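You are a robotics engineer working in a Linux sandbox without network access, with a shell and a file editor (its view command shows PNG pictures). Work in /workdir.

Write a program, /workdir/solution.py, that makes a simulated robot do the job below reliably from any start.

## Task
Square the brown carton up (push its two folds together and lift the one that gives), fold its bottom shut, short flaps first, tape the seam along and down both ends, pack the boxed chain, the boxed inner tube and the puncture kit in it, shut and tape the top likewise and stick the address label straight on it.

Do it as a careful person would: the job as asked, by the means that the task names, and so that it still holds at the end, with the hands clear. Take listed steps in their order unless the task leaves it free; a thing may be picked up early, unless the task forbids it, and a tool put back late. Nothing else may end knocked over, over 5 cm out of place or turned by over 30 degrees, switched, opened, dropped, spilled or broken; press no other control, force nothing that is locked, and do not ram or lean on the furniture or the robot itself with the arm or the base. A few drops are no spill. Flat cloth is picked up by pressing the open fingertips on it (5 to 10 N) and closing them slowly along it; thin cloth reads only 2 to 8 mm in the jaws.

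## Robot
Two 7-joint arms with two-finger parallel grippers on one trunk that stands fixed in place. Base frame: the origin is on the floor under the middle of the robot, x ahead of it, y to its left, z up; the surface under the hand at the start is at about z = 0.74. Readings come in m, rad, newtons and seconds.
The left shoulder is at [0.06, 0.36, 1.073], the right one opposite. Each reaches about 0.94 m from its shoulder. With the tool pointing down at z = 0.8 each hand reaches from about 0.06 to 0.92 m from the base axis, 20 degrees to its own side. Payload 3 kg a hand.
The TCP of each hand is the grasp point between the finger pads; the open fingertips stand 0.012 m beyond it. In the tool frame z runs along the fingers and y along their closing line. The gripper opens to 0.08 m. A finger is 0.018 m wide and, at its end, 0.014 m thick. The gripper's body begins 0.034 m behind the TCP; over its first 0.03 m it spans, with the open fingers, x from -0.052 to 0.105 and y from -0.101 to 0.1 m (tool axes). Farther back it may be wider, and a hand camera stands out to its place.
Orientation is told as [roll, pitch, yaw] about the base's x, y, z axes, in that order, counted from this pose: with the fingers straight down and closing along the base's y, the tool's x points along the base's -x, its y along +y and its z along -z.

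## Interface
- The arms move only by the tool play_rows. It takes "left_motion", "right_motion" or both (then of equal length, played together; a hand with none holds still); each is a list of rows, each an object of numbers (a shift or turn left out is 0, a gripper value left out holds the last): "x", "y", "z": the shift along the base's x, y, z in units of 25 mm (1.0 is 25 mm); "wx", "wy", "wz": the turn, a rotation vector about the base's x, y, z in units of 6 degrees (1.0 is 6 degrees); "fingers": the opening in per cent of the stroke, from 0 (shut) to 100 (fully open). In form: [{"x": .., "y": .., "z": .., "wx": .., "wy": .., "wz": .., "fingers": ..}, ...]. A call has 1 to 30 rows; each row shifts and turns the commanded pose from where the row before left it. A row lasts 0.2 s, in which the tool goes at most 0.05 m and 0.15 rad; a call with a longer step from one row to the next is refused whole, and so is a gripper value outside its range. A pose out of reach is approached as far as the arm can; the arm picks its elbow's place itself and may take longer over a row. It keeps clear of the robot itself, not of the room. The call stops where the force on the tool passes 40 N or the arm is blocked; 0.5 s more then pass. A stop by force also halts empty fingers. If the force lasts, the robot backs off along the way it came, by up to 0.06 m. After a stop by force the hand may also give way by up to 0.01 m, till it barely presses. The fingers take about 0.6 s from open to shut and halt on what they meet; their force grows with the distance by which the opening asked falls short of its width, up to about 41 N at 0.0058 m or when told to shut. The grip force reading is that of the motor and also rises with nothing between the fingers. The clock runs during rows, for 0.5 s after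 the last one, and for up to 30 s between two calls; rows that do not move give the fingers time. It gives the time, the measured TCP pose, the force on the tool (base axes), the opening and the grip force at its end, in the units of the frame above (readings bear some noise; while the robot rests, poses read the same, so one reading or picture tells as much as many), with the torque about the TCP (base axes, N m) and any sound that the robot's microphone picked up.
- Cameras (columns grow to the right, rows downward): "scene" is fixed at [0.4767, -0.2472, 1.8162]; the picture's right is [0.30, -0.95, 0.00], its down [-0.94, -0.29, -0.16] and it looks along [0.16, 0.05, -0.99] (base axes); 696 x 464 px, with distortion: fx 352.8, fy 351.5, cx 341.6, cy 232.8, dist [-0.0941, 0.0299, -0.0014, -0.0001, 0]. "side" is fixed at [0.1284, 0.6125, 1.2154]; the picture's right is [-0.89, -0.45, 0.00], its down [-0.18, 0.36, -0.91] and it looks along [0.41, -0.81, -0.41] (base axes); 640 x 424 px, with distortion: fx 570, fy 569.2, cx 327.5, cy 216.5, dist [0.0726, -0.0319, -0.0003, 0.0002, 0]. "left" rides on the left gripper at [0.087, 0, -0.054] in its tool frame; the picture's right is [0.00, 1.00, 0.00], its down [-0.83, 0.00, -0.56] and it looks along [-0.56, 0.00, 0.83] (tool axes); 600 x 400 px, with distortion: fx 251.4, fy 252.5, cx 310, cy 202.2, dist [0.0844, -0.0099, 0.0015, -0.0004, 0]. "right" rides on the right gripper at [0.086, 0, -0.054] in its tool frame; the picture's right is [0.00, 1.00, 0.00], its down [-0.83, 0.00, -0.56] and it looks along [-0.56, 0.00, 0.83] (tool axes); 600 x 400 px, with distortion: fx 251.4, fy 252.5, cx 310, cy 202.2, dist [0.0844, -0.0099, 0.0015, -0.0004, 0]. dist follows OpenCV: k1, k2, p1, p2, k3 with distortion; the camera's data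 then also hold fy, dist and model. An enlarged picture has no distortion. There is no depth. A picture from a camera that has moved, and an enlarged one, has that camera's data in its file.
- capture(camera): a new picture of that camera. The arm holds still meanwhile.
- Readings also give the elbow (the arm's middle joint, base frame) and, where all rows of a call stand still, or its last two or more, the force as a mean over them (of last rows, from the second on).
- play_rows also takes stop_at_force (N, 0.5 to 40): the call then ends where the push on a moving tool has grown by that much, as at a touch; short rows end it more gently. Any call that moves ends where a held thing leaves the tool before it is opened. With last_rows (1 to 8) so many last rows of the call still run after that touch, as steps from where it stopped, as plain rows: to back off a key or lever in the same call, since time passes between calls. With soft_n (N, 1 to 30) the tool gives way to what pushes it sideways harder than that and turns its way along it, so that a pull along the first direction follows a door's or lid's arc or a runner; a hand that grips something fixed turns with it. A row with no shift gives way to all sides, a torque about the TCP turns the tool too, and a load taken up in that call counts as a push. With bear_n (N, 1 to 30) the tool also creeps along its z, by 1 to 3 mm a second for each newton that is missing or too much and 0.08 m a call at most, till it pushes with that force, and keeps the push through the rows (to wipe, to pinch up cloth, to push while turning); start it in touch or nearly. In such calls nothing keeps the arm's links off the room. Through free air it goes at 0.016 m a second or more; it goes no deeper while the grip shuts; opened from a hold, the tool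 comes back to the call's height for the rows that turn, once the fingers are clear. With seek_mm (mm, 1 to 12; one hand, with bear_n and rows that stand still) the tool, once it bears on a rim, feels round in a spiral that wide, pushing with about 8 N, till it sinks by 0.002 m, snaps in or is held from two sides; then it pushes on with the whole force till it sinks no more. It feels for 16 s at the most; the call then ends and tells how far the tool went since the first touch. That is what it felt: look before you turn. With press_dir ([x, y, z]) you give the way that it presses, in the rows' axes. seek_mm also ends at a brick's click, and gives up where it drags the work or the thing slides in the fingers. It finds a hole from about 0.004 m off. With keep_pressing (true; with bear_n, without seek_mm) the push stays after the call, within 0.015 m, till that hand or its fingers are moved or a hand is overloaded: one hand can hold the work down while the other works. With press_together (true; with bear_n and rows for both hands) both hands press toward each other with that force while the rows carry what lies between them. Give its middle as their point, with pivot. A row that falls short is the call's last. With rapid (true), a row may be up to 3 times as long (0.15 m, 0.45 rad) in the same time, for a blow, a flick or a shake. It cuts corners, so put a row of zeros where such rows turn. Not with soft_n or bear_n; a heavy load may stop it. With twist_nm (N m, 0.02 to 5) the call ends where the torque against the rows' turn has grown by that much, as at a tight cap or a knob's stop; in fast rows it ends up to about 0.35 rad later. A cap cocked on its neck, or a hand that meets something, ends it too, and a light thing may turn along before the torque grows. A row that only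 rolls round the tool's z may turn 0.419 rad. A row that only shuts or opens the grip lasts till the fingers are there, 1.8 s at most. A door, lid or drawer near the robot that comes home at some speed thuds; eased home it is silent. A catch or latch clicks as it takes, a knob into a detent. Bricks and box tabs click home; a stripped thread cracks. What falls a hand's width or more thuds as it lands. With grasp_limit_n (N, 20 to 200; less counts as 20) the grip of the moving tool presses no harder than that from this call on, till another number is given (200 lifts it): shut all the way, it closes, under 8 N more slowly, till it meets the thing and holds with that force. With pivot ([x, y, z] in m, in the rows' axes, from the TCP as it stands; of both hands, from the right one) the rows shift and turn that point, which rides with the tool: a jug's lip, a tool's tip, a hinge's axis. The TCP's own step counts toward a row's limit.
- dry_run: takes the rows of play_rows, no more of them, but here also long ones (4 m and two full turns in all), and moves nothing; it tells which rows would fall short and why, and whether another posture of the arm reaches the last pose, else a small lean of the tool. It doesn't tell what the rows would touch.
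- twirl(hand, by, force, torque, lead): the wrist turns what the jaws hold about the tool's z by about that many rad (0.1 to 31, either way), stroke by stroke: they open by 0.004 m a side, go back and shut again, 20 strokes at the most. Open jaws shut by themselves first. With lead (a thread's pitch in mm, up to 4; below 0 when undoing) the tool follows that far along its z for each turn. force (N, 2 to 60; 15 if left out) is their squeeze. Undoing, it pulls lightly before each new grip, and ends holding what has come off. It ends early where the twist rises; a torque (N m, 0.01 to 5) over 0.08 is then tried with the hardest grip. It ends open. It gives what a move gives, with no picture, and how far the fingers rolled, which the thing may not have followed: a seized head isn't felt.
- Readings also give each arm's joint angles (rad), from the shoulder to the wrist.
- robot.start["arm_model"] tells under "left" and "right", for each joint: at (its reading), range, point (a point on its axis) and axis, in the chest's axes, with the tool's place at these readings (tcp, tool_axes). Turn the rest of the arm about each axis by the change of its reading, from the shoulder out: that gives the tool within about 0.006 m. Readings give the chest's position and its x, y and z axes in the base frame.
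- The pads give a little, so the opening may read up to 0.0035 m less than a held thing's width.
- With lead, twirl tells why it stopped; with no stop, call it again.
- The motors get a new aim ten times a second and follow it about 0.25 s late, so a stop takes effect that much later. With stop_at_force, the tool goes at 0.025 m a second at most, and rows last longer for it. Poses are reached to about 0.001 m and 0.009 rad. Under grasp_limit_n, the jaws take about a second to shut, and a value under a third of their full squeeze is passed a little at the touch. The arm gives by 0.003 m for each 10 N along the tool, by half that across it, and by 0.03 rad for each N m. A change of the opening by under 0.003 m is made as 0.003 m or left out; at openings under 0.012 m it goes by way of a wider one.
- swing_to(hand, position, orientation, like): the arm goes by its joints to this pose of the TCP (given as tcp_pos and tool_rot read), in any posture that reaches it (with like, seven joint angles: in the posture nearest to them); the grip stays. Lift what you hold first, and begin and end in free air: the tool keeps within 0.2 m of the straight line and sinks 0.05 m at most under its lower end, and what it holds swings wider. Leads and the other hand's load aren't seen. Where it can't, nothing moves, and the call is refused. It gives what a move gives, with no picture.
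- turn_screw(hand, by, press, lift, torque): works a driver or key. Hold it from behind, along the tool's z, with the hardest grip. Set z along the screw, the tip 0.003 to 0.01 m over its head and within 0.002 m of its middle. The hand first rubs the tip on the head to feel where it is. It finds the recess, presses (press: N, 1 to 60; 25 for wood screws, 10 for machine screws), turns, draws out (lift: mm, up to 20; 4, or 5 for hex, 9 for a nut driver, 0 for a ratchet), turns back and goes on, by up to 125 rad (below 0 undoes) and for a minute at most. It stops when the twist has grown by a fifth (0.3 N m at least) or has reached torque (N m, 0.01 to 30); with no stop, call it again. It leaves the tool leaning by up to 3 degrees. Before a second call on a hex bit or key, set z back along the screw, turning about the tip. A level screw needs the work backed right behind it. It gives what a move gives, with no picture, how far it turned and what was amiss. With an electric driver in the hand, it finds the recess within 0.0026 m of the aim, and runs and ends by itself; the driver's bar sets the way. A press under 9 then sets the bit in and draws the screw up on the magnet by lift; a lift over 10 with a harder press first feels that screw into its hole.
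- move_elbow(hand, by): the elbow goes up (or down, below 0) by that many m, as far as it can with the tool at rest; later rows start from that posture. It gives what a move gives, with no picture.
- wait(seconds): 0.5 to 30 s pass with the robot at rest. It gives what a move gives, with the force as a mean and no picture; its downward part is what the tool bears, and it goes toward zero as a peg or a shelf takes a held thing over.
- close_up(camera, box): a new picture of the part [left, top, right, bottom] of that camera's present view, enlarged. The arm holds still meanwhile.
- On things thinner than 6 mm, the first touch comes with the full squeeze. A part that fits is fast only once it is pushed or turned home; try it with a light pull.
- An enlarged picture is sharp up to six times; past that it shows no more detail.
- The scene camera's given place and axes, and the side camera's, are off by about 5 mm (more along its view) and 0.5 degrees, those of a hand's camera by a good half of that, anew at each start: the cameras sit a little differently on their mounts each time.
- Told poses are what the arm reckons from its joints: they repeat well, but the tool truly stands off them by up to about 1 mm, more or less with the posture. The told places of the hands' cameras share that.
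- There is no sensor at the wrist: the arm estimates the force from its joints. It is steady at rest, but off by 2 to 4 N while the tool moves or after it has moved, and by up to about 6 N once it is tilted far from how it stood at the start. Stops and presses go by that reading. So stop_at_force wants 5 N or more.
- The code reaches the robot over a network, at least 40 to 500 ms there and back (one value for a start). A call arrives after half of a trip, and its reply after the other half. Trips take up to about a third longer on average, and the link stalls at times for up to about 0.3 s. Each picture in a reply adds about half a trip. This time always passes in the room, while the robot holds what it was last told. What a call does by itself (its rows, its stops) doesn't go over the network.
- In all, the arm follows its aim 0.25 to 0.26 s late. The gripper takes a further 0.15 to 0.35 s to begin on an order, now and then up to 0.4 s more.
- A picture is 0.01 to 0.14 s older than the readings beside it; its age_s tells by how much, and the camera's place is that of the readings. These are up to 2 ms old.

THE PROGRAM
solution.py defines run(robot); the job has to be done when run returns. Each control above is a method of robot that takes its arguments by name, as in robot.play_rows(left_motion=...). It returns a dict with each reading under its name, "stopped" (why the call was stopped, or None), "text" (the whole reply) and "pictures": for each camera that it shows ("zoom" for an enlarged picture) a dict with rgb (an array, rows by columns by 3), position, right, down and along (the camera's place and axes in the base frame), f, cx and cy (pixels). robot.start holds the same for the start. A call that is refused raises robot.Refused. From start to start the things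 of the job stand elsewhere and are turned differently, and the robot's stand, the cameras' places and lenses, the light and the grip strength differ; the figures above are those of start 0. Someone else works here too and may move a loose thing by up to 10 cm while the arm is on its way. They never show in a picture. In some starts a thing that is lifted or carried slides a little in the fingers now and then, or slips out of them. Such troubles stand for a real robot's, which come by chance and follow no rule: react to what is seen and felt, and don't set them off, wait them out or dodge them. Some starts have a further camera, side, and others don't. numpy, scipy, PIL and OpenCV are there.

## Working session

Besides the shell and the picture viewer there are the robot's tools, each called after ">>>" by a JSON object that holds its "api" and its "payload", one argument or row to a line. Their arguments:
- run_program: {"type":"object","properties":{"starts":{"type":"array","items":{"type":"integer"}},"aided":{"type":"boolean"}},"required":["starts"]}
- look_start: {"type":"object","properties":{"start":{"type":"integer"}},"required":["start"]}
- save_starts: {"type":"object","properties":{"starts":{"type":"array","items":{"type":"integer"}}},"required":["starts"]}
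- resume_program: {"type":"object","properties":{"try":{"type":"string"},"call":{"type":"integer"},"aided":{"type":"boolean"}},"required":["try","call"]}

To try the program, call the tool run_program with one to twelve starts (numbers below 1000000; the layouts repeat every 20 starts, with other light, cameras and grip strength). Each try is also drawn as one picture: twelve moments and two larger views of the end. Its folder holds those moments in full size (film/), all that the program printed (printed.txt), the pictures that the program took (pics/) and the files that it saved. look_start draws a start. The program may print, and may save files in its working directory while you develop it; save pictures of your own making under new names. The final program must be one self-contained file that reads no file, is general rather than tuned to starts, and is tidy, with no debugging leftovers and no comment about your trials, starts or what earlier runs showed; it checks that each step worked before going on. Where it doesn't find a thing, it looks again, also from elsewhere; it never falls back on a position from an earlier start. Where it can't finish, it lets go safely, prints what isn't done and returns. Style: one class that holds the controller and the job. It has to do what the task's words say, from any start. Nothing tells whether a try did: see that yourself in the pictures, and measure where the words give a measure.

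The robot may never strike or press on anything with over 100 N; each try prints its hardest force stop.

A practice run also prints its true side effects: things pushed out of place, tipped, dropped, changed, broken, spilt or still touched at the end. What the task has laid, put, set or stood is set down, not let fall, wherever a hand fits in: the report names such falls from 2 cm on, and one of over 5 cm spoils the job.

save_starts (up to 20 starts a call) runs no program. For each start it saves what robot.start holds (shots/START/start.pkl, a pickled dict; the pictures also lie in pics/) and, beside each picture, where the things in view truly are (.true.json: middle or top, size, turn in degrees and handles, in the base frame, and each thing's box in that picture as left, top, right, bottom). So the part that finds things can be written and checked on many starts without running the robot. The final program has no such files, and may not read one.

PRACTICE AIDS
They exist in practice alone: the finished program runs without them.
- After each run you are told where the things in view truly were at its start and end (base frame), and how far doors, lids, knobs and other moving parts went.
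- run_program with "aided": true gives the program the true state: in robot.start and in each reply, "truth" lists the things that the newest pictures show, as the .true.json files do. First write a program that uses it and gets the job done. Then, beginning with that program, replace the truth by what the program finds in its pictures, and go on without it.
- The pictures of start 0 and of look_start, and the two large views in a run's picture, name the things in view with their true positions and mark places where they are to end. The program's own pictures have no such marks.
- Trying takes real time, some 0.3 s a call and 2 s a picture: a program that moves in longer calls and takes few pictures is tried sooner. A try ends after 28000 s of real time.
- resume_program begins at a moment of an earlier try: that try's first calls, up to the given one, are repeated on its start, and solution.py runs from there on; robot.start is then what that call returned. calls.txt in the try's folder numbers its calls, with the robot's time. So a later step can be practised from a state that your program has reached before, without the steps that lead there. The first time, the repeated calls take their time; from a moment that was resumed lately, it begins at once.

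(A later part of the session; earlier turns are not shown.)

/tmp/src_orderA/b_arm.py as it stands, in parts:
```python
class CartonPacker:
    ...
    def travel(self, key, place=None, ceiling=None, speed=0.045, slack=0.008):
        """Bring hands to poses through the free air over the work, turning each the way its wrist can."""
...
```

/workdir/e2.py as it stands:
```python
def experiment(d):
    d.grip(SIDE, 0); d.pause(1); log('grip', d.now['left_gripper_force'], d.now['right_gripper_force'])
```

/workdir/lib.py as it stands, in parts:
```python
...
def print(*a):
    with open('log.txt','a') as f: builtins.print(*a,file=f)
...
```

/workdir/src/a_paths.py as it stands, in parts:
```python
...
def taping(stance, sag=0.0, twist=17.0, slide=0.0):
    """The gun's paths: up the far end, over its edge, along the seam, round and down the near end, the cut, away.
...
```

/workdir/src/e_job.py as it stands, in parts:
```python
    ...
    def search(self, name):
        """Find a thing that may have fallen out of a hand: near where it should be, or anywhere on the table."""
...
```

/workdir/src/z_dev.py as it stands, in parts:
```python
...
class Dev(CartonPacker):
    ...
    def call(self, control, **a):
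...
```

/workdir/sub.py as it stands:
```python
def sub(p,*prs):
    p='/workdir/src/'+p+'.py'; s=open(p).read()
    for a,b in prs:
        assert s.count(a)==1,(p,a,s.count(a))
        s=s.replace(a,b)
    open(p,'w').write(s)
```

```bash
cd /workdir; sed -n '/^\[13\]/,/^\[16\]/p' runs/072_start36/log.txt | cut -c1-170; awk '$1>=285 && $1<=303' runs/072_start36/trace.txt | cut -c1-200
```

```text
[13] fold the short top flaps call 250 t595 real 1177
   room 0.48 
   see[259] upright r0.018 (0.658,-0.135,-21.6) [ 76  81 -80 -80   0] q0.37 dguess [ 0 -1  0] | err [ 0.2 -0.2 -0.6] true [ 77.  79. -78. -80.  -2.] 12s
[14] fold the long top flaps call 259 t621 real 1218
   see[272] upright r0.018 (0.655,-0.135,-21.4) [88 88 36 35  0] q0.35 dguess [-3 -1  0] | err [-2.   1.1 -0.4] true [88. 88. 37. 35. -2.] 9s
[15] tape the top call 272 t663 real 1279
   room 0.62 
   rec[279] tape gun (0.473,-0.624,-109.5) q0.55 err [-1.5 -1.1 -0.5]
   rec[281] tape gun (0.474,-0.625,-108.8) q0.56 err [-0.8 -1.7  0.2]
   gun 285 [149  41] p0 tw0 F[-1. -5.] L11 
   gun 286 [147  40] p0 tw-0 F[-1. -5.] L11 
   sag 0.0 true 90 grip 31.9
   gun 288 [141 -41] p0 tw-0 F[-1. -4.] L11 
   gun 289 [129 -41] p-2 tw0 F[ 3. -6.] L11 rip
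   lag [ 7.9 -2.8  1.1] [2.3, -3.4, -5.6]
   gun 290 [125  -2] p2 tw4 F[ 6. -5.] L11 rip
   gun 291 [112  15] p0 tw-0 F[-1. -6.] L11 
   sag 0.0 true 90 grip 32.0
   gun 293 [104  12] p0 tw0 F[0. 0.] L10 rip
   lag [ 0.4 -1.3  3.3] [-0.5, -2.2, 0.4]
   gun 294 [ 0 11] p0 tw-0 F[0. 5.] L10 rip, rip
   gun 298 [-102   12] p-60 tw1 F[-1. -3.] L9 rip, rip, rip
   text 299 round_near_edge: right row 4: joint 2, 6 at its end (1 is at the shoulder); short by 0.007 m and 0.017 rad)
   gun 299 [-113   15] p-59 tw0 F[-2. -7.] L9 
   FAIL a pose is out of reach ['__call__:1763', 'f:1879', 'tape:1532', 'run_tape:1509', 'round_near_edge:1470', 'move:617']
   text 300 travel: right row 2: joint 2, 6 at its end (1 is at the shoulder); short by 0.012 m and 0.017 rad)
   gun 300 [-110   71] p-60 tw0 F[-1. -5.] L9 
   text 301 travel: right row 2: joint 2, 6 at its end (1 is at the shoulder); short by 0.023 m and 0.017 rad)
   gun 301 [-108   92] p-60 tw-0 F[-2. -6.] L9 
   see[314] upright r0.018 (0.658,-0.136,-21.4) [90 90 90 90  0] q0.28 dguess [ 3 -1  0] | err [ 1.4  0.4 -0.4] true [90. 90. 90. 90. -2.] 2s
      former upright (0.655,-0.135,-21.1) q0.23
[15] tape the top call 314 t759 real 1450 retry
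   see[318] upright r0.018 (0.658,-0.137,-21.4) [90 90 90 90  0] q0.27 dguess [ 0 -1  0] | err [ 1.4 -0.3 -0.4] true [90. 90. 90. 90. -2.] 2s
   tape False seam 0.67 [0.01 0.02 0.07 0.74 0.77 0.79]
   rec[327] tape gun (0.471,-0.627,-109.9) q0.45 err [-1.5 -1.3 -0.9]
   room 0.81 
   rec[334] tape gun (0.471,-0.628,-110.1) q0.55 err [-1.5 -2.  -1.1]
   rec[336] tape gun (0.473,-0.629,-109.4) q0.52 err [-0.1 -2.6 -0.4]
   gun 340 [151  42] p-0 tw0 F[-1. -4.] L9 
   gun 341 [151  42] p-0 tw0 F[-0. -4.] L9 
   sag 0.0 true 90 grip 31.3
   gun 343 [145 -40] p-0 tw-0 F[-1. -4.] L9 
   gun 344 [130 -40] p-2 tw-0 F[ 3. -6.] L8 rip
   lag [ 5.4 -0.7 -0.8] [1.7, -2.8, -5.9]
   gun 345 [124   1] p3 tw6 F[ 3. -2.] L9 rip, rip
   gun 346 [113  18] p-0 tw0 F[-2. -6.] L8 
   sag 0.0 true 92 grip 31.6
   gun 348 [104  12] p0 tw-0 F[ 0. -4.] L9 rip
   lag [-0.3 -1.7  1.4] [-0.6, -1.9, -4.4]
   gun 349 [ 1 11] p0 tw0 F[-0.  2.] L8 rip, rip
   gun 353 [-103   13] p-60 tw0 F[-0.  3.] L10 rip, rip, rip
   gun 354 [-137   -8] p-66 tw-0 F[-2. -4.] L10 
   lag [-1.6 -1.   0.1] [-2.7, -1.2, -4.5]
   gun 355 [-122  -28] p-71 tw-1 F[-7. -5.] L9 rip, rip
   gun 356 [-118  -33] p-47 tw-1 F[-5. -5.] L9 
   gun 357 [-119  -33] p-41 tw-1 F[-7. -4.] L9 snap
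   gun 358 [-182   40] p-25 tw-0 F[-1. -6.] L10 
   gun 360 [60 60] p-0 tw0 F[-3. -6.] L1 
   swing 370 left -> [ 0.   0.2  0.6  1.9  0.1  0.8 -0.6]
   swing 372 right -> [-0.   0.4  0.1  1.4  0.2  1.4 -2. ]
   see[375] upright r0.018 (0.661,-0.136,-20.9) [90 90 90 90  0] q0.27 dguess [3 1 1] | err [1.1 0.4 0.1] true [90. 90. 90. 90. -2.] 1s
      former upright (0.661,-0.136,-20.9) q0.27
   tape True seam 0.69 [0.69 0.78 0.73 0.76 0.71 0.75]
[16] put the tape gun back call 379 t893 real 1634
285 t699/1333 play_rows travel run_tape r p[ 0.823 -0.2    1.049] F[-2.5, -2.9, -4.6] g0.0218 q[-0.81  1.18  1.25  1.56  0.81  0.62  1.09] bB90 bT90 bW92 fB90 fT90 lB90 lT90 lW88 rT90 [('rton', [0.683
286 t700/1335 play_rows travel run_tape r p[ 0.823 -0.199  1.049] F[-2.1, -2.0, -4.8] g0.0218 q[-0.81  1.18  1.26  1.56  0.81  0.62  1.08] bB90 bT90 bW92 fB90 fT90 lB90 lT90 lW88 rT90 [('rton', [0.683
287 t0/1336 capture measure_sag measure_sag bB90 bT90 bW92 fB90 fT90 lB90 lT90 lW88 rT90 [('rton', [0.683, -0.064, 0.787], -21.0, 90), (' gun', [0.838, -0.206, 1.017], 178.0, 90)]
288 t702/1339 play_rows feel_far_wall run_tape r p[ 0.818 -0.197  0.967] F[-1.5, -1.2, -3.5] g0.0218 q[-0.79  1.3   1.2   1.55  0.81  0.63  0.96] bB90 bT90 bW92 fB90 fT90 lB90 lT90 lW88 rT90 [('rton',
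289 t704/1342 play_rows feel_far_wall run_tape r p[ 0.8   -0.192  0.968] F[2.3, -3.4, -5.6] g0.0221 q[-0.83  1.3   1.23  1.63  0.83  0.59  0.89] bB90 bT90 bW92 fB90 fT90 lB90 lT90 lW88 rT90 [('rton', 
290 t706/1349 play_rows run_tape tape r p[ 0.806 -0.194  1.006] F[5.0, -2.7, -4.9] g0.0235 q[-0.82  1.21  1.23  1.62  0.87  0.61  1.07] bB90 bT90 bW92 fB90 fT90 lB90 lT90 lW88 rT90 [('rton', [0.683, -
291 t709/1354 play_rows run_tape tape r p[ 0.79  -0.187  1.026] F[-1.6, -0.2, -6.0] g0.0218 q[-0.87  1.19  1.28  1.7   0.89  0.56  0.97] bB90 bT90 bW92 fB90 fT90 lB90 lT90 lW88 rT90 [('rton', [0.683, 
292 t0/1355 capture measure_sag measure_sag bB90 bT90 bW92 fB90 fT90 lB90 lT90 lW88 rT90 [('rton', [0.683, -0.064, 0.787], -21.0, 90), (' gun', [0.806, -0.193, 0.992], 142.0, 90)]
293 t711/1358 play_rows run_tape tape r p[ 0.783 -0.184  1.021] F[-0.5, -2.2, 0.4] g0.0218 q[-0.88  1.19  1.29  1.73  0.91  0.55  0.94] bB90 bT90 bW92 fB90 fT90 lB90 lT90 lW88 rT90 [('rton', [0.683, -
294 t714/1366 play_rows run_tape tape r p[ 0.686 -0.145  1.021] F[-0.6, -1.9, 5.3] g0.0218 q[-1.06  1.25  1.46  2.09  1.05  0.32  0.72] bB90 bT90 bW92 fB90 fT90 lB90 lT90 lW88 rT90 [('rton', [0.683, -
295 t716/1370 play_rows run_tape tape l p[ 0.601 -0.114  0.881] F[2.0, -2.9, 0.2] g0.0619 q[ 1.31  0.74 -0.57  1.86  0.53  0.2   0.08] bB90 bT90 bW92 fB90 fT90 lB90 lT90 lW88 rT90 [('rton', [0.683, -0
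296 t721/1380 play_rows run_tape tape l p[ 0.678 -0.078  0.871] F[2.9, -1.4, 1.6] g0.0799 q[ 0.21  0.93  0.4   1.33  0.47  0.92 -1.78] bT90 fB90 fT90 lB90 lT90 lW88 rB90 rT90 rW88 [('rton', [0.683, -0
297 t722/1383 play_rows run_tape tape l p[ 0.678 -0.078  0.848] F[0.5, -1.4, 9.2] g0.0799 q[ 0.21  0.97  0.4   1.32  0.47  0.9  -1.8 ] bT90 fB90 fT90 lB90 lT90 lW88 rB90 rT90 rW88 [('rton', [0.683, -0
298 t728/1398 play_rows run_tape tape r p[ 0.434 -0.048  0.962] F[-1.8, -1.6, -2.9] g0.0224 q[-1.09  1.72  1.16  2.81 -0.41 -0.56  0.52] bT90 fB90 fT90 lB90 lT90 lW88 rB90 rT90 rW88 [('rton', [0.683, 
299 t729/1401 play_rows round_near_edge run_tape r p[ 0.426 -0.044  0.966] F[-2.4, -0.5, -7.0] g0.0218 q[-1.08  1.72  1.17  2.83 -0.39 -0.58  0.49] bT90 fB90 fT90 lB90 lT90 lW88 rB90 rT90 rW88 [('rton
300 t730/1404 play_rows travel put_down r p[ 0.427 -0.046  1.021] F[-1.5, -1.7, -4.7] g0.0218 q[-1.11  1.73  1.41  2.88 -0.02 -0.58  0.33] bT90 fB90 fT90 lB90 lT90 lW88 rB90 rT90 rW88 [('rton', [0.683
301 t732/1406 play_rows travel put_down r p[ 0.429 -0.046  1.042] F[-2.3, -0.5, -6.0] g0.0218 q[-1.11  1.72  1.5   2.88  0.09 -0.57  0.3 ] bT90 fB90 fT90 lB90 lT90 lW88 rB90 rT90 rW88 [('rton', [0.683
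302 t737/1419 play_rows travel put_down r p[ 0.468 -0.589  0.961] F[-1.1, -1.9, -4.4] g0.0218 q[-2.52  0.18  2.    2.47 -0.23  0.76  1.56] bT90 fB90 fT90 lB90 lT90 lW88 rB90 rT90 rW88 [('rton', [0.683
303 t739/1425 play_rows travel put_down r p[ 0.468 -0.589  0.796] F[1.1, 0.8, -4.0] g0.0218 q[-2.66 -0.57  2.27  2.41  0.95  0.53  0.74] bT90 fB90 fT90 lB90 lT90 lW88 rB90 rT90 rW88 [('rton', [0.683, 
```

```bash
cd /workdir; cat > tq.py <<'EOF'
import re,sys,glob
import numpy as np
for d in sorted(sum([glob.glob(f'runs/{r}_*') for r in sys.argv[1:]],[])):
    L=open(d+'/trace.txt').read().splitlines()
    def q(l):
        m=re.search(r' r p\[([^\]]*)\].*? q\[([^\]]*)\]',l); return (np.array(m.group(1).split(),float),np.array(m.group(2).split(),float)) if m else None
    for i,l in enumerate(L):
        if ' step take ' in l and i+1<len(L) and 'run_tape' in ' '.join(L[i+1:i+3]):
            a=q(l); j=next(k for k in range(i,len(L)) if 'measure_sag' in L[k]) ; b=q(L[j-1])
            k=next((k for k in range(j,min(len(L),j+20)) if 'round_near_edge' in L[k]),None)
            c=q(L[k]) if k else None
            f=lambda v:' '.join('%5.2f'%x for x in v)
            print(d[5:],f(a[1]),'|',f(b[1]),'|',f(c[1]) if c else '', '|', f(c[0][:2]) if c else '')
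EOF
python3 tq.py 069 070 072
```

```text
069_start9 -1.04  0.15  0.58  2.84 -0.41  0.19  1.66 | -0.25  0.53  0.30  1.80  1.80  1.13  0.75 |  0.05  0.14  0.65  2.85  2.73  1.37 -1.16 |  0.35  0.00
069_start9 -0.83  0.07  0.46  2.94 -0.14  0.15  1.48 | -0.25  0.53  0.30  1.80  1.80  1.13  0.75 |  0.05  0.14  0.65  2.85  2.73  1.37 -1.16 |  0.35  0.00
069_start9 -0.56  0.04  0.42  3.00 -0.12  0.11  1.29 | -0.25  0.53  0.30  1.80  1.80  1.13  0.75 |  0.05  0.14  0.65  2.85  2.73  1.37 -1.16 |  0.35  0.00
070_start20 -1.36  0.38  0.70  2.52 -0.64  0.40  1.46 | -0.63  1.02  1.14  1.42  0.73  1.21  1.28 | -2.82  0.37  2.60  3.03  1.17  1.53 -0.68 |  0.28 -0.19
070_start20 -1.10  0.30  0.57  2.62 -0.50  0.32  1.47 | -0.83  0.99  1.06  1.56  1.09  0.78  0.97 | -1.02  0.44  1.38  2.84  2.50  1.08 -1.37 |  0.40 -0.07
070_start22 -0.81  0.36  0.45  2.45 -0.41  0.39  1.24 | -0.45  0.88  0.89  1.37  1.11  0.99  1.15 | -1.52  0.43  1.97  2.87  2.04  1.01 -0.96 |  0.34 -0.04
070_start22 -0.78  0.36  0.41  2.45 -0.37  0.39  1.20 | -0.70  0.92  0.93  1.55  1.14  0.95  0.97 | -1.15  0.49  1.37  2.89  2.06  1.06 -1.26 |  0.36 -0.09
070_start23 -0.95  0.60  0.62  2.14 -0.61  0.59  1.72 | -0.59  1.18  1.29  1.34  0.59  0.82  1.36 | -1.25  1.74  1.38  3.00  0.22 -0.32 -0.03 |  0.35 -0.04
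070_start23 -0.18  0.46 -0.02  2.22  0.00  0.46  1.41 | -0.34  0.76  0.50  1.50  1.38  1.25  0.95 | -0.43  0.07  0.67  2.95  1.92  1.48 -1.04 |  0.32 -0.10
070_start24 -1.00  0.48  0.54  2.29 -0.54  0.49  1.47 | -0.54  1.03  1.11  1.35  0.83  0.96  1.25 | -1.39  1.35  1.66  2.89  1.54  0.20 -0.97 |  0.33 -0.07
070_start24 -0.54  0.38  0.22  2.38 -0.19  0.40  1.34 | -0.56  0.88  0.76  1.47  1.30  0.97  0.95 | -0.79  0.35  1.15  2.79  2.24  1.20 -1.19 |  0.39 -0.05
070_start25 -1.40  0.27  0.66  2.67 -0.56  0.30  1.28 | -0.42  1.03  1.06  1.29  0.80  1.12  1.28 | -1.62  1.03  1.74  3.01  1.14  0.61 -0.57 |  0.29 -0.10
070_start25 -0.88  0.16  0.33  2.78 -0.22  0.22  1.16 | -0.52  0.60  0.60  1.77  1.65  1.01  0.76 | -0.36  0.19  1.00  2.84  2.70  1.31 -1.21 |  0.37 -0.01
070_start28 -0.69  0.28  0.44  2.59 -0.37  0.32  1.72 | -0.36  0.67  0.77  1.58  1.43  0.94  0.98 | -0.22 -0.43  1.18  2.89  2.76  1.30 -0.64 |  0.30  0.04
070_start28 -0.56  0.27  0.34  2.59 -0.30  0.31  1.68 | -0.23  0.67  0.47  1.62  1.69  1.00  0.80 | -0.01  0.25  0.76  2.72  2.66  1.28 -1.19 |  0.35  0.05
070_start28 -0.13  0.28  0.11  2.56 -0.07  0.31  1.62 | -0.23  0.67  0.47  1.62  1.69  1.00  0.80 | -0.01  0.25  0.76  2.72  2.66  1.28 -1.19 |  0.35  0.05
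070_start29 -2.23 -0.31  2.10  2.78  0.95  0.35  0.69 | -0.71  0.70  1.11  1.78  1.38  0.76  0.91 | -1.39  0.31  2.20  2.88  2.65  1.06 -1.17 |  0.30  0.03
070_start31 -1.17  0.48  0.76  2.42 -0.71  0.48  1.76 | -0.50  1.12  1.24  1.38  0.73  0.75  1.28 | -0.92  1.62  1.26  2.92 -0.34 -0.55  0.45 |  0.33  0.02
070_start31 -0.82  0.36  0.54  2.49 -0.48  0.39  1.73 | -0.66  1.08  1.10  1.50  0.92  0.84  1.06 | -1.22  1.36  1.35  2.76  1.78  0.31 -1.48 |  0.34 -0.05
070_start35 -0.86  0.41  0.37  2.35 -0.35  0.44  1.38 | -0.50  0.94  0.90  1.30  0.99  1.14  1.22 | -1.90  0.55  2.04  2.96  1.63  1.00 -0.78 |  0.34 -0.11
070_start35 -0.61  0.39  0.14  2.35 -0.12  0.41  1.22 | -0.62  0.83  0.67  1.48  1.35  1.04  0.94 | -0.83  0.24  1.06  2.84  2.20  1.30 -1.12 |  0.41 -0.10
070_start37 -0.90  0.65  0.49  1.98 -0.49  0.63  1.43 | -0.59  1.08  1.17  1.36  0.77  0.89  1.28 | -1.34  1.73  1.43  3.02  0.41 -0.26 -0.16 |  0.34 -0.06
070_start37 -0.26  0.54 -0.06  2.08  0.07  0.54  1.15 | -0.34  0.72  0.50  1.57  1.50  1.12  0.88 | -0.28  0.13  0.78  2.89  2.32  1.40 -1.09 |  0.34 -0.04
072_start21 -0.68  0.56  0.38  2.10 -0.38  0.55  1.84 | -0.42  1.10  1.05  1.14  0.80  0.98  1.30 | -1.24  1.21  1.63  2.74  1.74  0.31 -1.12 |  0.37 -0.04
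072_start21 -0.48  0.52  0.28  2.15 -0.27  0.52  1.87 | -0.77  0.94  1.01  1.60  1.12  0.88  0.96 | -1.15  0.61  1.37  2.88  2.11  0.99 -1.35 |  0.35 -0.08
072_start26 -0.86  0.66  0.52  1.98 -0.52  0.65  1.52 | -0.53  1.17  1.16  1.16  0.63  1.10  1.37 | -1.69  1.35  1.56  3.00  0.68  0.34 -0.27 |  0.35 -0.13
072_start26 -0.57  0.56  0.30  2.06 -0.29  0.56  1.47 | -0.84  0.95  1.02  1.61  1.04  0.94  1.00 | -1.41  0.72  1.41  2.94  1.84  0.86 -1.28 |  0.35 -0.12
072_start27 -0.93  0.66  0.49  1.96 -0.51  0.64  1.25 | -0.64  1.07  1.12  1.31  0.76  1.06  1.29 | -1.71  1.24  1.66  3.00  1.06  0.38 -0.54 |  0.35 -0.13
072_start27 -0.52  0.54  0.16  2.08 -0.15  0.55  1.12 | -0.74  0.75  0.71  1.64  1.30  1.14  0.91 |  1.56 -0.45 -1.59  3.02  1.92  1.09 -1.20 |  0.35 -0.15
072_start30 -0.80  0.53  0.48  2.18 -0.47  0.53  1.84 | -0.49  1.10  1.14  1.27  0.77  0.90  1.28 | -1.22  1.74  1.39  2.96  0.23 -0.29 -0.05 |  0.35 -0.03
072_start30 -0.05  0.44 -0.12  2.26  0.12  0.45  1.53 | -0.25  0.62  0.30  1.66  1.67  1.19  0.83 | -0.05  0.09  0.59  2.90  2.49  1.40 -1.09 |  0.35 -0.04
072_start32 -1.30  0.28  0.60  2.64 -0.53  0.31  1.51 | -0.49  1.04  1.01  1.23  0.89  0.99  1.26 | -1.34  0.98  1.67  2.79  1.78  0.52 -1.06 |  0.37 -0.06
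072_start32 -0.44  0.16 -0.02  2.76  0.03  0.22  1.22 | -0.19  0.50  0.15  1.81  1.78  1.23  0.78 |  0.11  0.06  0.52  2.94  2.68  1.41 -1.11 |  0.35 -0.04
072_start33 -0.92  0.42  0.43  2.36 -0.41  0.44  1.19 | -0.52  0.94  0.94  1.32  0.97  1.10  1.22 | -1.78  0.62  1.94  2.96  1.59  0.94 -0.79 |  0.33 -0.11
072_start33 -0.95  0.43  0.44  2.35 -0.44  0.44  1.22 | -0.83  1.07  1.08  1.48  0.92  0.90  1.08 | -1.45  1.16  1.38  2.82  1.77  0.46 -1.37 |  0.39 -0.12
072_start34 -1.16  0.52  0.71  2.32 -0.70  0.52  1.84 | -0.71  1.12  1.35  1.58  0.71  0.64  1.25 | -1.02  1.73  1.45  2.98  0.07 -0.57  0.26 |  0.34 -0.01
072_start34 -1.00  0.46  0.56  2.34 -0.54  0.48  1.74 | -0.64  0.94  1.16  1.56  1.02  0.76  1.11 | -1.21  0.68  1.77  2.84  2.25  0.80 -1.27 |  0.32 -0.00
072_start34 -0.55  0.36  0.25  2.42 -0.22  0.39  1.61 | -0.39  1.06  0.84  1.22  1.01  1.09  1.13 | -1.09  0.60  1.30  2.79  1.72  0.98 -1.09 |  0.35 -0.07
072_start36 -0.85  0.33  0.30  2.48 -0.26  0.35  1.58 | -0.38  0.94  0.81  1.22  0.98  1.34  1.24 | -1.06 -0.35  1.02  2.90  1.47  1.93 -0.77 |  0.31 -0.17
072_start36 -1.18  0.39  0.58  2.47 -0.54  0.41  1.79 | -0.81  1.18  1.26  1.56  0.81  0.62  1.08 | -1.08  1.72  1.17  2.83 -0.39 -0.58  0.49 |  0.43 -0.04
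072_start36 -1.16  0.38  0.56  2.47 -0.52  0.40  1.77 | -0.79  1.16  1.23  1.55  0.87  0.64  1.05 | -1.03  1.08  1.31  2.67  2.23  0.66 -1.70 |  0.39 -0.03
072_start38 -2.25 -0.54  2.12  2.55  1.04  0.53  0.77 | -0.65  0.96  1.27  1.67  1.04  0.63  1.06 | -1.07  0.52  1.85  2.82  2.54  0.90 -1.31 |  0.29  0.04
072_start38 -0.48  0.22  0.27  2.68 -0.22  0.26  1.80 | -0.32  0.71  0.59  1.59  1.71  0.87  0.76 | -0.05  0.39  0.81  2.56  2.76  1.18 -1.30 |  0.40  0.08
072_start39 -0.61  0.36  0.42  2.45 -0.39  0.39  1.61 | -0.36  0.89  0.90  1.36  1.13  0.95  1.14 | -1.31  0.38  1.90  2.81  2.14  1.01 -1.00 |  0.33  0.00
072_start39 -0.19  0.33  0.05  2.47 -0.04  0.36  1.39 | -0.29  0.78  0.50  1.47  1.46  1.13  0.93 | -0.30  0.16  0.75  2.85  2.21  1.38 -1.07 |  0.35 -0.04
```

```bash
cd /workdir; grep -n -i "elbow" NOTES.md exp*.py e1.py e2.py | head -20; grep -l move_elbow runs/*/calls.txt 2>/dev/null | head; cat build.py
```

```text
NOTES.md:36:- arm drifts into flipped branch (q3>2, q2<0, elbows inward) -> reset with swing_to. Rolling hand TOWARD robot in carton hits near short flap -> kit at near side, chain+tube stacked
"""build.py final | dev [run step] [last=N] [ov=0] [stop=0]"""
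import sys,base64,pickle,glob
src=''.join(open(f'/workdir/src/{n}.py').read() for n in('a_head','a_paths','b_arm','c_see','d_plan','e_job'))
a=[x for x in sys.argv[2:] if '=' not in x]; kw=dict(x.split('=') for x in sys.argv[2:] if '=' in x)
if sys.argv[1]=='dev':
    st=b''
    if a:
        d=glob.glob(f'/workdir/runs/{a[0]}*')[0]; st=open(f'{d}/state_{int(a[1]):02d}.pkl','rb').read(); print('resume',d.split('/')[-1],'call',pickle.loads(st)['n'])
    src+=f"STATE={base64.b64encode(st)!r}\nLAST={kw.get('last',99)}\nOVERRIDE={kw.get('ov',1)}\nSTOP_ON_FAIL={kw.get('stop',1)}\n"+open('/workdir/src/z_dev.py').read()
    if 'exp' in kw: src+=open(kw['exp']).read()
compile(src,'s','exec'); open('/workdir/solution.py','w').write(src); print(len(src.splitlines()),'lines')
```

```bash
cd /workdir; python3 - <<'EOF'
from sub import sub
sub('b_arm',('''    def reach_below(self, hand, axes):''','''    def lift_elbow(self, hand):
        """Raise an elbow that has sunk aside; the tool stays at rest."""
        for _ in range(4):
            if self.now[hand + "_joint angles"][2] > 0.9:
                self.call("move_elbow", hand=hand, by=0.03)

    def reach_below(self, hand, axes):'''))
sub('e_job',('''        self.travel(taping(stance).far_end[0], self.place, top + 0.02, 0.025)

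''','''        self.travel(taping(stance).far_end[0], self.place, top + 0.02, 0.025)
        self.lift_elbow("right")

'''))
EOF
python3 build.py dev 072_start34 5 last=6 ov=0 stop=0
```

```text
resume 072_start34 call 100
1899 lines
```

>>> {"api": "resume_program", "payload": {
  "try": "072_start34",
  "call": 100,
  "aided": true
}}

```text
start 34: the program ran to its end; ended at 419 s after 56 calls; force stops 0; side effects: none; picture: runs/073_start34/film.png
truly, at the start (base frame, m): brown carton middle [0.569, -0.099, 0.742], turned -86.0 degrees; boxed chain middle [0.553, 0.209, 0.757], turned 4.0 degrees; brown carton inside top [0.53, -0.102, 0.819], turned -86.0 degrees; boxed inner tube middle [0.547, 0.289, 0.766], turned 4.0 degrees; puncture kit middle [0.56, 0.129, 0.756], turned 4.0 degrees; address label middle [0.744, -0.305, 0.815], turned -98.0 degrees; order tray middle [0.553, 0.209, 0.747], turned -86.0 degrees; brown carton back wall middle [0.579, -0.249, 0.751], turned to 178.0 degrees (shut 90.0, open 0.0); brown carton right wall middle [0.581, -0.284, 0.744], turned to 2.0 degrees (shut 90.0, open 0.0); brown carton back top flap middle [0.663, -0.243, 0.751], turned to 0.0 degrees (shut 90.0, open 0.0); brown carton back bottom flap middle [0.495, -0.254, 0.751], turned to 0.0 degrees (shut 90.0, open 0.0); brown carton right top flap middle [0.661, -0.279, 0.744], turned to 0.0 degrees (shut 90.0, open 0.0); brown carton right bottom flap middle [0.501, -0.289, 0.744], turned to -0.0 degrees (shut 90.0, open 0.0); label feeder middle [0.769, -0.308, 0.777], turned -98.0 degrees; brown carton left wall middle [0.567, -0.064, 0.749], turned to 2.0 degrees (shut 90.0, open 0.0); brown carton front top flap middle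 [0.653, -0.094, 0.742], turned to 0.0 degrees (shut 90.0, open 0.0)
truly, at the end (base frame, m): brown carton middle [0.619, 0.023, 0.861], turned 173.0 degrees; boxed chain middle [0.553, 0.209, 0.757], turned 4.0 degrees; brown carton inside top [0.609, -0.053, 0.901], turned 173.0 degrees; boxed inner tube middle [0.547, 0.289, 0.766], turned 4.0 degrees; puncture kit middle [0.56, 0.129, 0.756], turned 4.0 degrees; address label middle [0.744, -0.305, 0.815], turned -98.0 degrees; red tape gun middle [0.543, -0.519, 0.769], turned -98.0 degrees; brown carton right bottom flap middle [0.532, -0.044, 0.903], turned to 90.7 degrees (shut 90.0, open 0.0); brown carton right wall middle [0.495, -0.038, 0.861], turned to 87.4 degrees (shut 90.0, open 0.0); brown carton front bottom flap middle [0.614, -0.014, 0.907], turned to 90.3 degrees (shut 90.0, open 0.0); brown carton back bottom flap middle [0.597, -0.09, 0.907], turned to 90.2 degrees (shut 90.0, open 0.0); brown carton back wall middle [0.592, -0.128, 0.861], turned to 92.6 degrees (shut 90.0, open 0.0); brown carton right top flap middle [0.495, -0.038, 0.782], turned to 0.0 degrees (shut 90.0, open 0.0); brown carton left bottom flap middle [0.679, -0.06, 0.902], turned to 91.1 degrees (shut 90.0, open 0.0); label feeder middle [0.769, -0.308, 0.777], turned -98.0 degrees; folded blue shorts middle [0.811, -0.61, 0.764], turned -89.0 degrees
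truly, parts that move: brown carton back wall turns from 90 (shut) to 0 (open) degrees: 178 at the start, 45 to 178 on the way, 92.6 at the end; brown carton right wall turns from 90 (shut) to 0 (open) degrees: 2 at the start, 2 to 135 on the way, 87.4 at the end; brown carton back top flap turns from 90 (shut) to 0 (open) degrees: 0 at the start, -0.1 to 1.7 on the way, 1.1 at the end; brown carton back bottom flap turns from 90 (shut) to 0 (open) degrees: 0 at the start, -1.9 to 90.3 on the way, 90.2 at the end; brown carton right top flap turns from 90 (shut) to 0 (open) degrees: 0 at the start, 0 to 0 on the way, 0 at the end; brown carton right bottom flap turns from 90 (shut) to 0 (open) degrees: -0 at the start, -0 to 150.5 on the way, 90.7 at the end; brown carton left wall turns from 90 (shut) to 0 (open) degrees: 2 at the start, 2 to 135 on the way, 87.4 at the end; brown carton front top flap turns from 90 (shut) to 0 (open) degrees: 0 at the start, -0.3 to 1 on the way, 0.5 at the end
The carton is packed, taped and labelled.
```

```bash
cd /workdir; cat runs/073_start34/log.txt | cut -c1-150; grep -v capture runs/073_start34/trace.txt | sed -n 8,32p | cut -c1-150; python3 build.py dev 072_start36 15 last=16 ov=0 stop=0
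```

```text
[5] tape the bottom call 100 t280 real 0
   room 0.79 
   rec[107] tape gun (0.544,-0.576,-99.0) q0.53 err [ 1.  -0.6 -1. ]
   rec[109] tape gun (0.544,-0.575,-98.6) q0.50 err [ 1.   0.1 -0.6]
   gun 113 [138  38] p0 tw-0 F[-2. -4.] L10 
   gun 114 [146  41] p0 tw-0 F[-2. -2.] L9 
   gun 115 [146  41] p0 tw-0 F[-2. -2.] L10 
   sag 0.0 true 90 grip 25.5
   gun 120 [139 -54] p0 tw-0 F[-0. -1.] L10 
   gun 121 [124 -53] p-1 tw-0 F[ 2. -3.] L10 
   lag [ 4.5 -1.3  1.1] [2.9, 2.8, -2.6]
   gun 122 [121  -4] p2 tw9 F[ 4. -2.] L10 rip, rip
   gun 123 [108  15] p0 tw-0 F[-1. -2.] L10 
   sag 0.0 true 90 grip 26.0
   gun 125 [99 11] p0 tw-0 F[1. 4.] L10 rip
   lag [-0.1  0.3  3.7] [1.0, 1.6, 4.3]
   gun 126 [-4 11] p1 tw-0 F[0. 5.] L10 rip, rip
   gun 130 [-105   12] p-60 tw1 F[-1.  2.] L11 rip, rip, rip
   gun 131 [-139   -9] p-65 tw-0 F[-0. -2.] L12 
   lag [ 0.4  0.1 -0.2] [0.3, 3.5, -2.5]
   gun 132 [-126  -43] p-70 tw-3 F[-6. -3.] L10 rip, rip
   gun 133 [-124  -48] p-46 tw-3 F[-3. -1.] L11 
   gun 134 [-125  -48] p-40 tw-3 F[-3. -4.] L10 snap
   gun 135 [-187   39] p-25 tw-0 F[-1. -3.] L11 
   gun 137 [52 59] p0 tw-0 F[-1. -4.] L-1 
   see[148] inverted r0.018 (0.605,-0.053,-7.4) [90 90 90 90 -1] q0.25 dguess [2 3 3] | err [-0.5 -0.2 -0.4] true [91. 91. 90. 90. -3.] 3s
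      former inverted (0.607,-0.052,-8.6) q0.24
   tape True seam 0.69 [0.72 0.74 0.66 0.78 0.77 0.73]
[6] put the tape gun aside call 152 t408 real 147
   rec[156] tape gun (0.543,-0.519,-99.0) q0.57 err [ 0.3 -0.4 -1. ]
END call 156 t419 real 154
110 t305/23 play_rows gently take r p[ 0.53  -0.542  0.766] F[1.6, -0.4, -0.1] g0.05 q[-1.07  0.61  0.6   2.29 -0.82  0.46  1.93] bB90 bT2 bW93 fB90 f
111 t308/26 play_rows take take_gun r p[ 0.53  -0.542  0.767] F[1.5, 0.5, 0.9] g0.022 q[-1.07  0.61  0.6   2.29 -0.82  0.46  1.92] bB90 bT2 bW93 fB90 
112 t310/29 play_rows step take r p[ 0.53  -0.542  0.806] F[0.8, 0.7, -4.2] g0.022 q[-1.15  0.52  0.7   2.33 -0.69  0.51  1.83] bB90 bT2 bW93 fB90 fT-
113 t316/40 play_rows travel run_tape r p[ 0.77  -0.103  1.121] F[-2.2, 1.0, -4.0] g0.0218 q[-0.75  1.04  1.32  1.63  0.73  0.67  1.27] bB90 bT2 bW93 
114 t318/41 play_rows travel run_tape r p[ 0.781 -0.084  1.122] F[-1.5, 3.2, -2.3] g0.0218 q[-0.7   1.1   1.33  1.57  0.75  0.65  1.23] bB90 bT2 bW93 
115 t319/43 play_rows travel run_tape r p[ 0.781 -0.084  1.123] F[-1.6, 3.0, -2.1] g0.0218 q[-0.7   1.1   1.33  1.57  0.75  0.65  1.23] bB90 bT2 bW93 
116 t320/45 move_elbow run_tape tape r p[ 0.781 -0.084  1.123] F[-1.6, 1.9, -1.4] g0.0218 q[-0.64  0.96  1.19  1.55  0.97  0.75  1.14] bB90 bT2 bW93 f
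117 t322/47 move_elbow run_tape tape r p[ 0.78  -0.083  1.123] F[-2.4, 1.5, -1.6] g0.0218 q[-0.55  0.83  1.    1.53  1.17  0.86  1.08] bB90 bT2 bW93 f
118 t323/49 move_elbow run_tape tape r p[ 0.78  -0.084  1.122] F[-0.4, 1.5, -1.7] g0.0218 q[-0.28  0.65  0.58  1.52  1.47  1.08  1.02] bB90 bT2 bW93 f
120 t326/53 play_rows feel_far_wall run_tape r p[ 0.774 -0.083  1.028] F[-0.3, 1.3, -1.4] g0.0218 q[-0.27  0.78  0.56  1.55  1.48  1.07  0.87] bB90 bT
121 t327/56 play_rows feel_far_wall run_tape r p[ 0.756 -0.081  1.029] F[2.9, 2.8, -2.6] g0.022 q[-0.3   0.73  0.58  1.63  1.51  1.07  0.81] bB90 bT2 
122 t331/61 play_rows run_tape tape r p[ 0.76  -0.082  1.079] F[4.1, 1.9, -2.0] g0.0253 q[-0.3   0.66  0.59  1.62  1.5   1.07  1.1 ] bB90 bT2 bW93 fB9
123 t334/65 play_rows run_tape tape r p[ 0.743 -0.078  1.101] F[-1.1, 0.1, -2.5] g0.022 q[-0.32  0.58  0.61  1.69  1.53  1.07  0.92] bB90 bT2 bW93 fB9
125 t337/68 play_rows run_tape tape r p[ 0.735 -0.076  1.097] F[1.0, 1.6, 4.3] g0.022 q[-0.33  0.56  0.62  1.72  1.55  1.08  0.9 ] bB90 bT2 bW93 fB90 
126 t340/73 play_rows run_tape tape r p[ 0.633 -0.058  1.097] F[0.4, 2.4, 5.0] g0.0218 q[-0.41  0.29  0.69  2.09  1.75  1.13  0.76] bB90 bT2 bW93 fB90
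127 t342/76 play_rows run_tape tape l p[ 0.544 -0.045  0.955] F[-0.6, -2.7, 1.3] g0.062 q[ 0.45  0.28  0.24  2.15 -0.91  0.39  1.28] bB90 bT1 bW93 fB9
128 t347/83 play_rows run_tape tape l p[0.612 0.006 0.945] F[1.7, 0.5, 1.1] g0.0799 q[ 0.13  0.45  0.35  1.91  0.78  0.78 -1.87] bB90 bW93 fB90 fT0 lB
129 t349/85 play_rows run_tape tape l p[0.612 0.005 0.924] F[-0.8, -0.6, 11.0] g0.0798 q[ 0.13  0.49  0.36  1.91  0.79  0.74 -1.91] bB90 bW93 fB90 fT0
130 t355/93 play_rows run_tape tape r p[ 0.365 -0.01   1.036] F[-0.9, 0.2, 2.5] g0.0224 q[-0.25 -0.37  0.86  2.85  2.35  1.39 -0.46] bB90 bW93 fB90 fT
131 t358/98 play_rows round_near_edge run_tape r p[ 0.322 -0.002  1.002] F[0.3, 3.5, -2.5] g0.0218 q[-0.22 -0.35  0.95  2.93  2.48  1.42 -0.67] bB90 b
132 t362/102 play_rows run_tape tape r p[ 0.332 -0.003  0.956] F[-5.8, 1.9, -3.1] g0.0232 q[-0.37  0.01  0.99  2.86  2.35  1.37 -1.09] bB90 bW93 fB90 
133 t365/106 play_rows run_tape tape r p[ 0.384 -0.013  1.007] F[-2.3, 3.3, -0.7] g0.0232 q[-0.4  -0.18  0.94  2.79  2.27  1.38 -0.42] bB90 bW93 fB90 
134 t367/107 play_rows run_tape tape r p[ 0.398 -0.016  1.016] F[-2.9, 2.0, -4.2] g0.0232 q[-0.4  -0.18  0.91  2.76  2.24  1.37 -0.3 ] bB90 bW93 fB90 
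135 t370/111 play_rows run_tape tape r p[ 0.379 -0.012  1.123] F[-0.4, 1.6, -2.6] g0.022 q[-0.17 -0.62  0.73  2.81  2.27  1.34  0.44] bB90 bW93 fB90 f
136 t372/113 play_rows run_tape tape l p[0.636 0.144 1.055] F[2.1, -0.9, 0.6] g0.0799 q[-0.06  0.24  0.27  1.89  0.71  1.13 -1.9 ] bB90 bW93 fB90 fT0 
resume 072_start36 call 272
1899 lines
```

>>> {"api": "resume_program", "payload": {
  "try": "072_start36",
  "call": 272,
  "aided": true
}}

```text
start 36: the program ran to its end; ended at 780 s after 56 calls; force stops 0; side effects: none; picture: runs/074_start36/film.png
truly, at the start (base frame, m): boxed chain middle [0.478, 0.115, 0.757], turned -2.0 degrees; brown carton inside top [0.427, -0.155, 0.818], turned -86.0 degrees; boxed inner tube middle [0.48, 0.195, 0.766], turned -2.0 degrees; puncture kit middle [0.475, 0.035, 0.756], turned -2.0 degrees; address label middle [0.699, -0.442, 0.815], turned -70.0 degrees; folded orange t-shirt middle [0.76, 0.207, 0.771], turned -89.0 degrees; folded orange t-shirt middle [0.768, 0.212, 0.75], turned -91.0 degrees; brown carton back wall middle [0.477, -0.302, 0.751], turned to 178.0 degrees (shut 90.0, open 0.0); brown carton right wall middle [0.479, -0.338, 0.744], turned to 2.0 degrees (shut 90.0, open 0.0); brown carton back top flap middle [0.56, -0.297, 0.751], turned to 0.0 degrees (shut 90.0, open 0.0); brown carton back bottom flap middle [0.393, -0.308, 0.751], turned to 0.0 degrees (shut 90.0, open 0.0); brown carton right top flap middle [0.559, -0.332, 0.744], turned to -0.0 degrees (shut 90.0, open 0.0); brown carton right bottom flap middle [0.399, -0.343, 0.744], turned to -0.0 degrees (shut 90.0, open 0.0); order tray middle [0.478, 0.115, 0.747], turned -92.0 degrees; label feeder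 middle [0.723, -0.433, 0.777], turned -70.0 degrees; brown carton front top flap middle [0.55, -0.147, 0.742], turned to 0.0 degrees (shut 90.0, open 0.0)
truly, at the end (base frame, m): brown carton middle [0.684, -0.063, 0.787], turned -20.0 degrees; boxed chain middle [0.594, -0.112, 0.76], turned 69.0 degrees; brown carton inside top [0.658, -0.135, 0.748], turned -20.0 degrees; boxed inner tube middle [0.663, -0.138, 0.766], turned 69.0 degrees; puncture kit middle [0.662, -0.135, 0.8], turned 69.0 degrees; address label middle [0.699, -0.442, 0.815], turned -70.0 degrees; red tape gun middle [0.474, -0.623, 0.769], turned -109.0 degrees; brown carton left top flap middle [0.591, -0.109, 0.829], turned to 90.0 degrees (shut 90.0, open 0.0); brown carton left wall middle [0.555, -0.097, 0.787], turned to 88.3 degrees (shut 90.0, open 0.0); brown carton front top flap middle [0.671, -0.099, 0.833], turned to 90.3 degrees (shut 90.0, open 0.0); brown carton back top flap middle [0.648, -0.173, 0.833], turned to 90.2 degrees (shut 90.0, open 0.0); brown carton left bottom flap middle [0.591, -0.109, 0.745], turned to 89.7 degrees (shut 90.0, open 0.0); brown carton back wall middle [0.635, -0.209, 0.787], turned to 91.7 degrees (shut 90.0, open 0.0); order tray middle [0.478, 0.115, 0.747], turned -92.0 degrees; brown carton right top flap middle [0.728, -0.163, 0.829], turned to 90.0 degrees (shut 90.0, open 0.0); brown carton front bottom flap middle [0.671, -0.099, 0.742], turned to 90.0 degrees (shut 90.0, open 0.0)
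truly, parts that move: brown carton back wall turns from 90 (shut) to 0 (open) degrees: 178 at the start, 45.1 to 178 on the way, 91.7 at the end; brown carton right wall turns from 90 (shut) to 0 (open) degrees: 2 at the start, 2 to 134.9 on the way, 88.3 at the end; brown carton back top flap turns from 90 (shut) to 0 (open) degrees: 0 at the start, -130.9 to 90.3 on the way, 90.2 at the end; brown carton back bottom flap turns from 90 (shut) to 0 (open) degrees: 0 at the start, -1.8 to 90.3 on the way, 90 at the end; brown carton right top flap turns from 90 (shut) to 0 (open) degrees: -0 at the start, -0 to 130.9 on the way, 90 at the end; brown carton right bottom flap turns from 90 (shut) to 0 (open) degrees: -0 at the start, -0 to 149.4 on the way, 89.7 at the end; brown carton front top flap turns from 90 (shut) to 0 (open) degrees: 0 at the start, -132.7 to 90.3 on the way, 90.3 at the end; brown carton left top flap turns from 90 (shut) to 0 (open) degrees: 0 at the start, -0.1 to 128.1 on the way, 90 at the end
The carton is packed, taped and labelled.
```

```bash
cd /workdir; cat runs/074_start36/log.txt | cut -c1-150 | grep -v "gun [0-9]"; grep -v capture runs/074_start36/trace.txt | grep "move_elbow\|round_near\|feel_far" | cut -c1-150; python3 build.py final; awk 'length>120' solution.py
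```

```text
[15] tape the top call 272 t663 real 0
   room 0.62 
   rec[279] tape gun (0.473,-0.624,-109.5) q0.54 err [-2.2 -1.1 -0.5]
   rec[281] tape gun (0.474,-0.625,-108.7) q0.56 err [-0.8 -2.4  0.3]
   sag 0.0 true 90 grip 32.3
   lag [ 8.5 -1.5  1.2] [3.6, -3.5, -4.5]
   sag 0.0 true 90 grip 32.1
   lag [ 0.4 -0.9  3.6] [-0.9, -1.0, 0.6]
   lag [0.5 0.3 1.5] [-1.6, -0.3, -6.4]
   swing 317 right -> [-0.3  0.5  0.4  1.5  0.1  1.4 -1.9]
   see[320] upright r0.018 (0.661,-0.136,-20.6) [90 90 90 90  0] q0.28 dguess [ 6 -1  1] | err [ 1.4 -0.1 -0.6] true [90. 90. 90. 90. -2.] 2s
      former upright (0.661,-0.136,-20.6) q0.24
   tape True seam 0.67 [0.78 0.77 0.78 0.75 0.75 0.78]
[16] put the tape gun back call 324 t771 real 143
   rec[328] tape gun (0.473,-0.625,-110.0) q0.55 err [-1.2 -1.6 -1. ]
END call 328 t780 real 150
287 t695/40 move_elbow run_tape tape r p[ 0.822 -0.199  1.049] F[-3.7, 0.4, -5.1] g0.0218 q[-0.7   0.98  1.02  1.53  1.15  0.78  0.94] bB90 bT89 bW92 
288 t696/42 move_elbow run_tape tape r p[ 0.823 -0.199  1.049] F[-2.8, -0.2, -5.9] g0.0218 q[-0.55  0.84  0.76  1.52  1.37  0.94  0.9 ] bB90 bT89 bW92
290 t698/46 play_rows feel_far_wall run_tape r p[ 0.817 -0.197  0.967] F[-0.1, -1.3, -5.1] g0.0218 q[-0.53  0.97  0.73  1.51  1.37  0.94  0.77] bB90 b
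291 t700/48 play_rows feel_far_wall run_tape r p[ 0.8   -0.191  0.968] F[3.6, -3.5, -4.5] g0.0218 q[-0.56  0.93  0.75  1.59  1.41  0.93  0.7 ] bB90 bT
301 t727/95 play_rows round_near_edge run_tape r p[ 0.394 -0.031  0.928] F[-1.6, -0.3, -6.4] g0.0218 q[-0.64  0.34  1.08  2.76  2.33  1.22 -1.21] bT90
1755 lines
```

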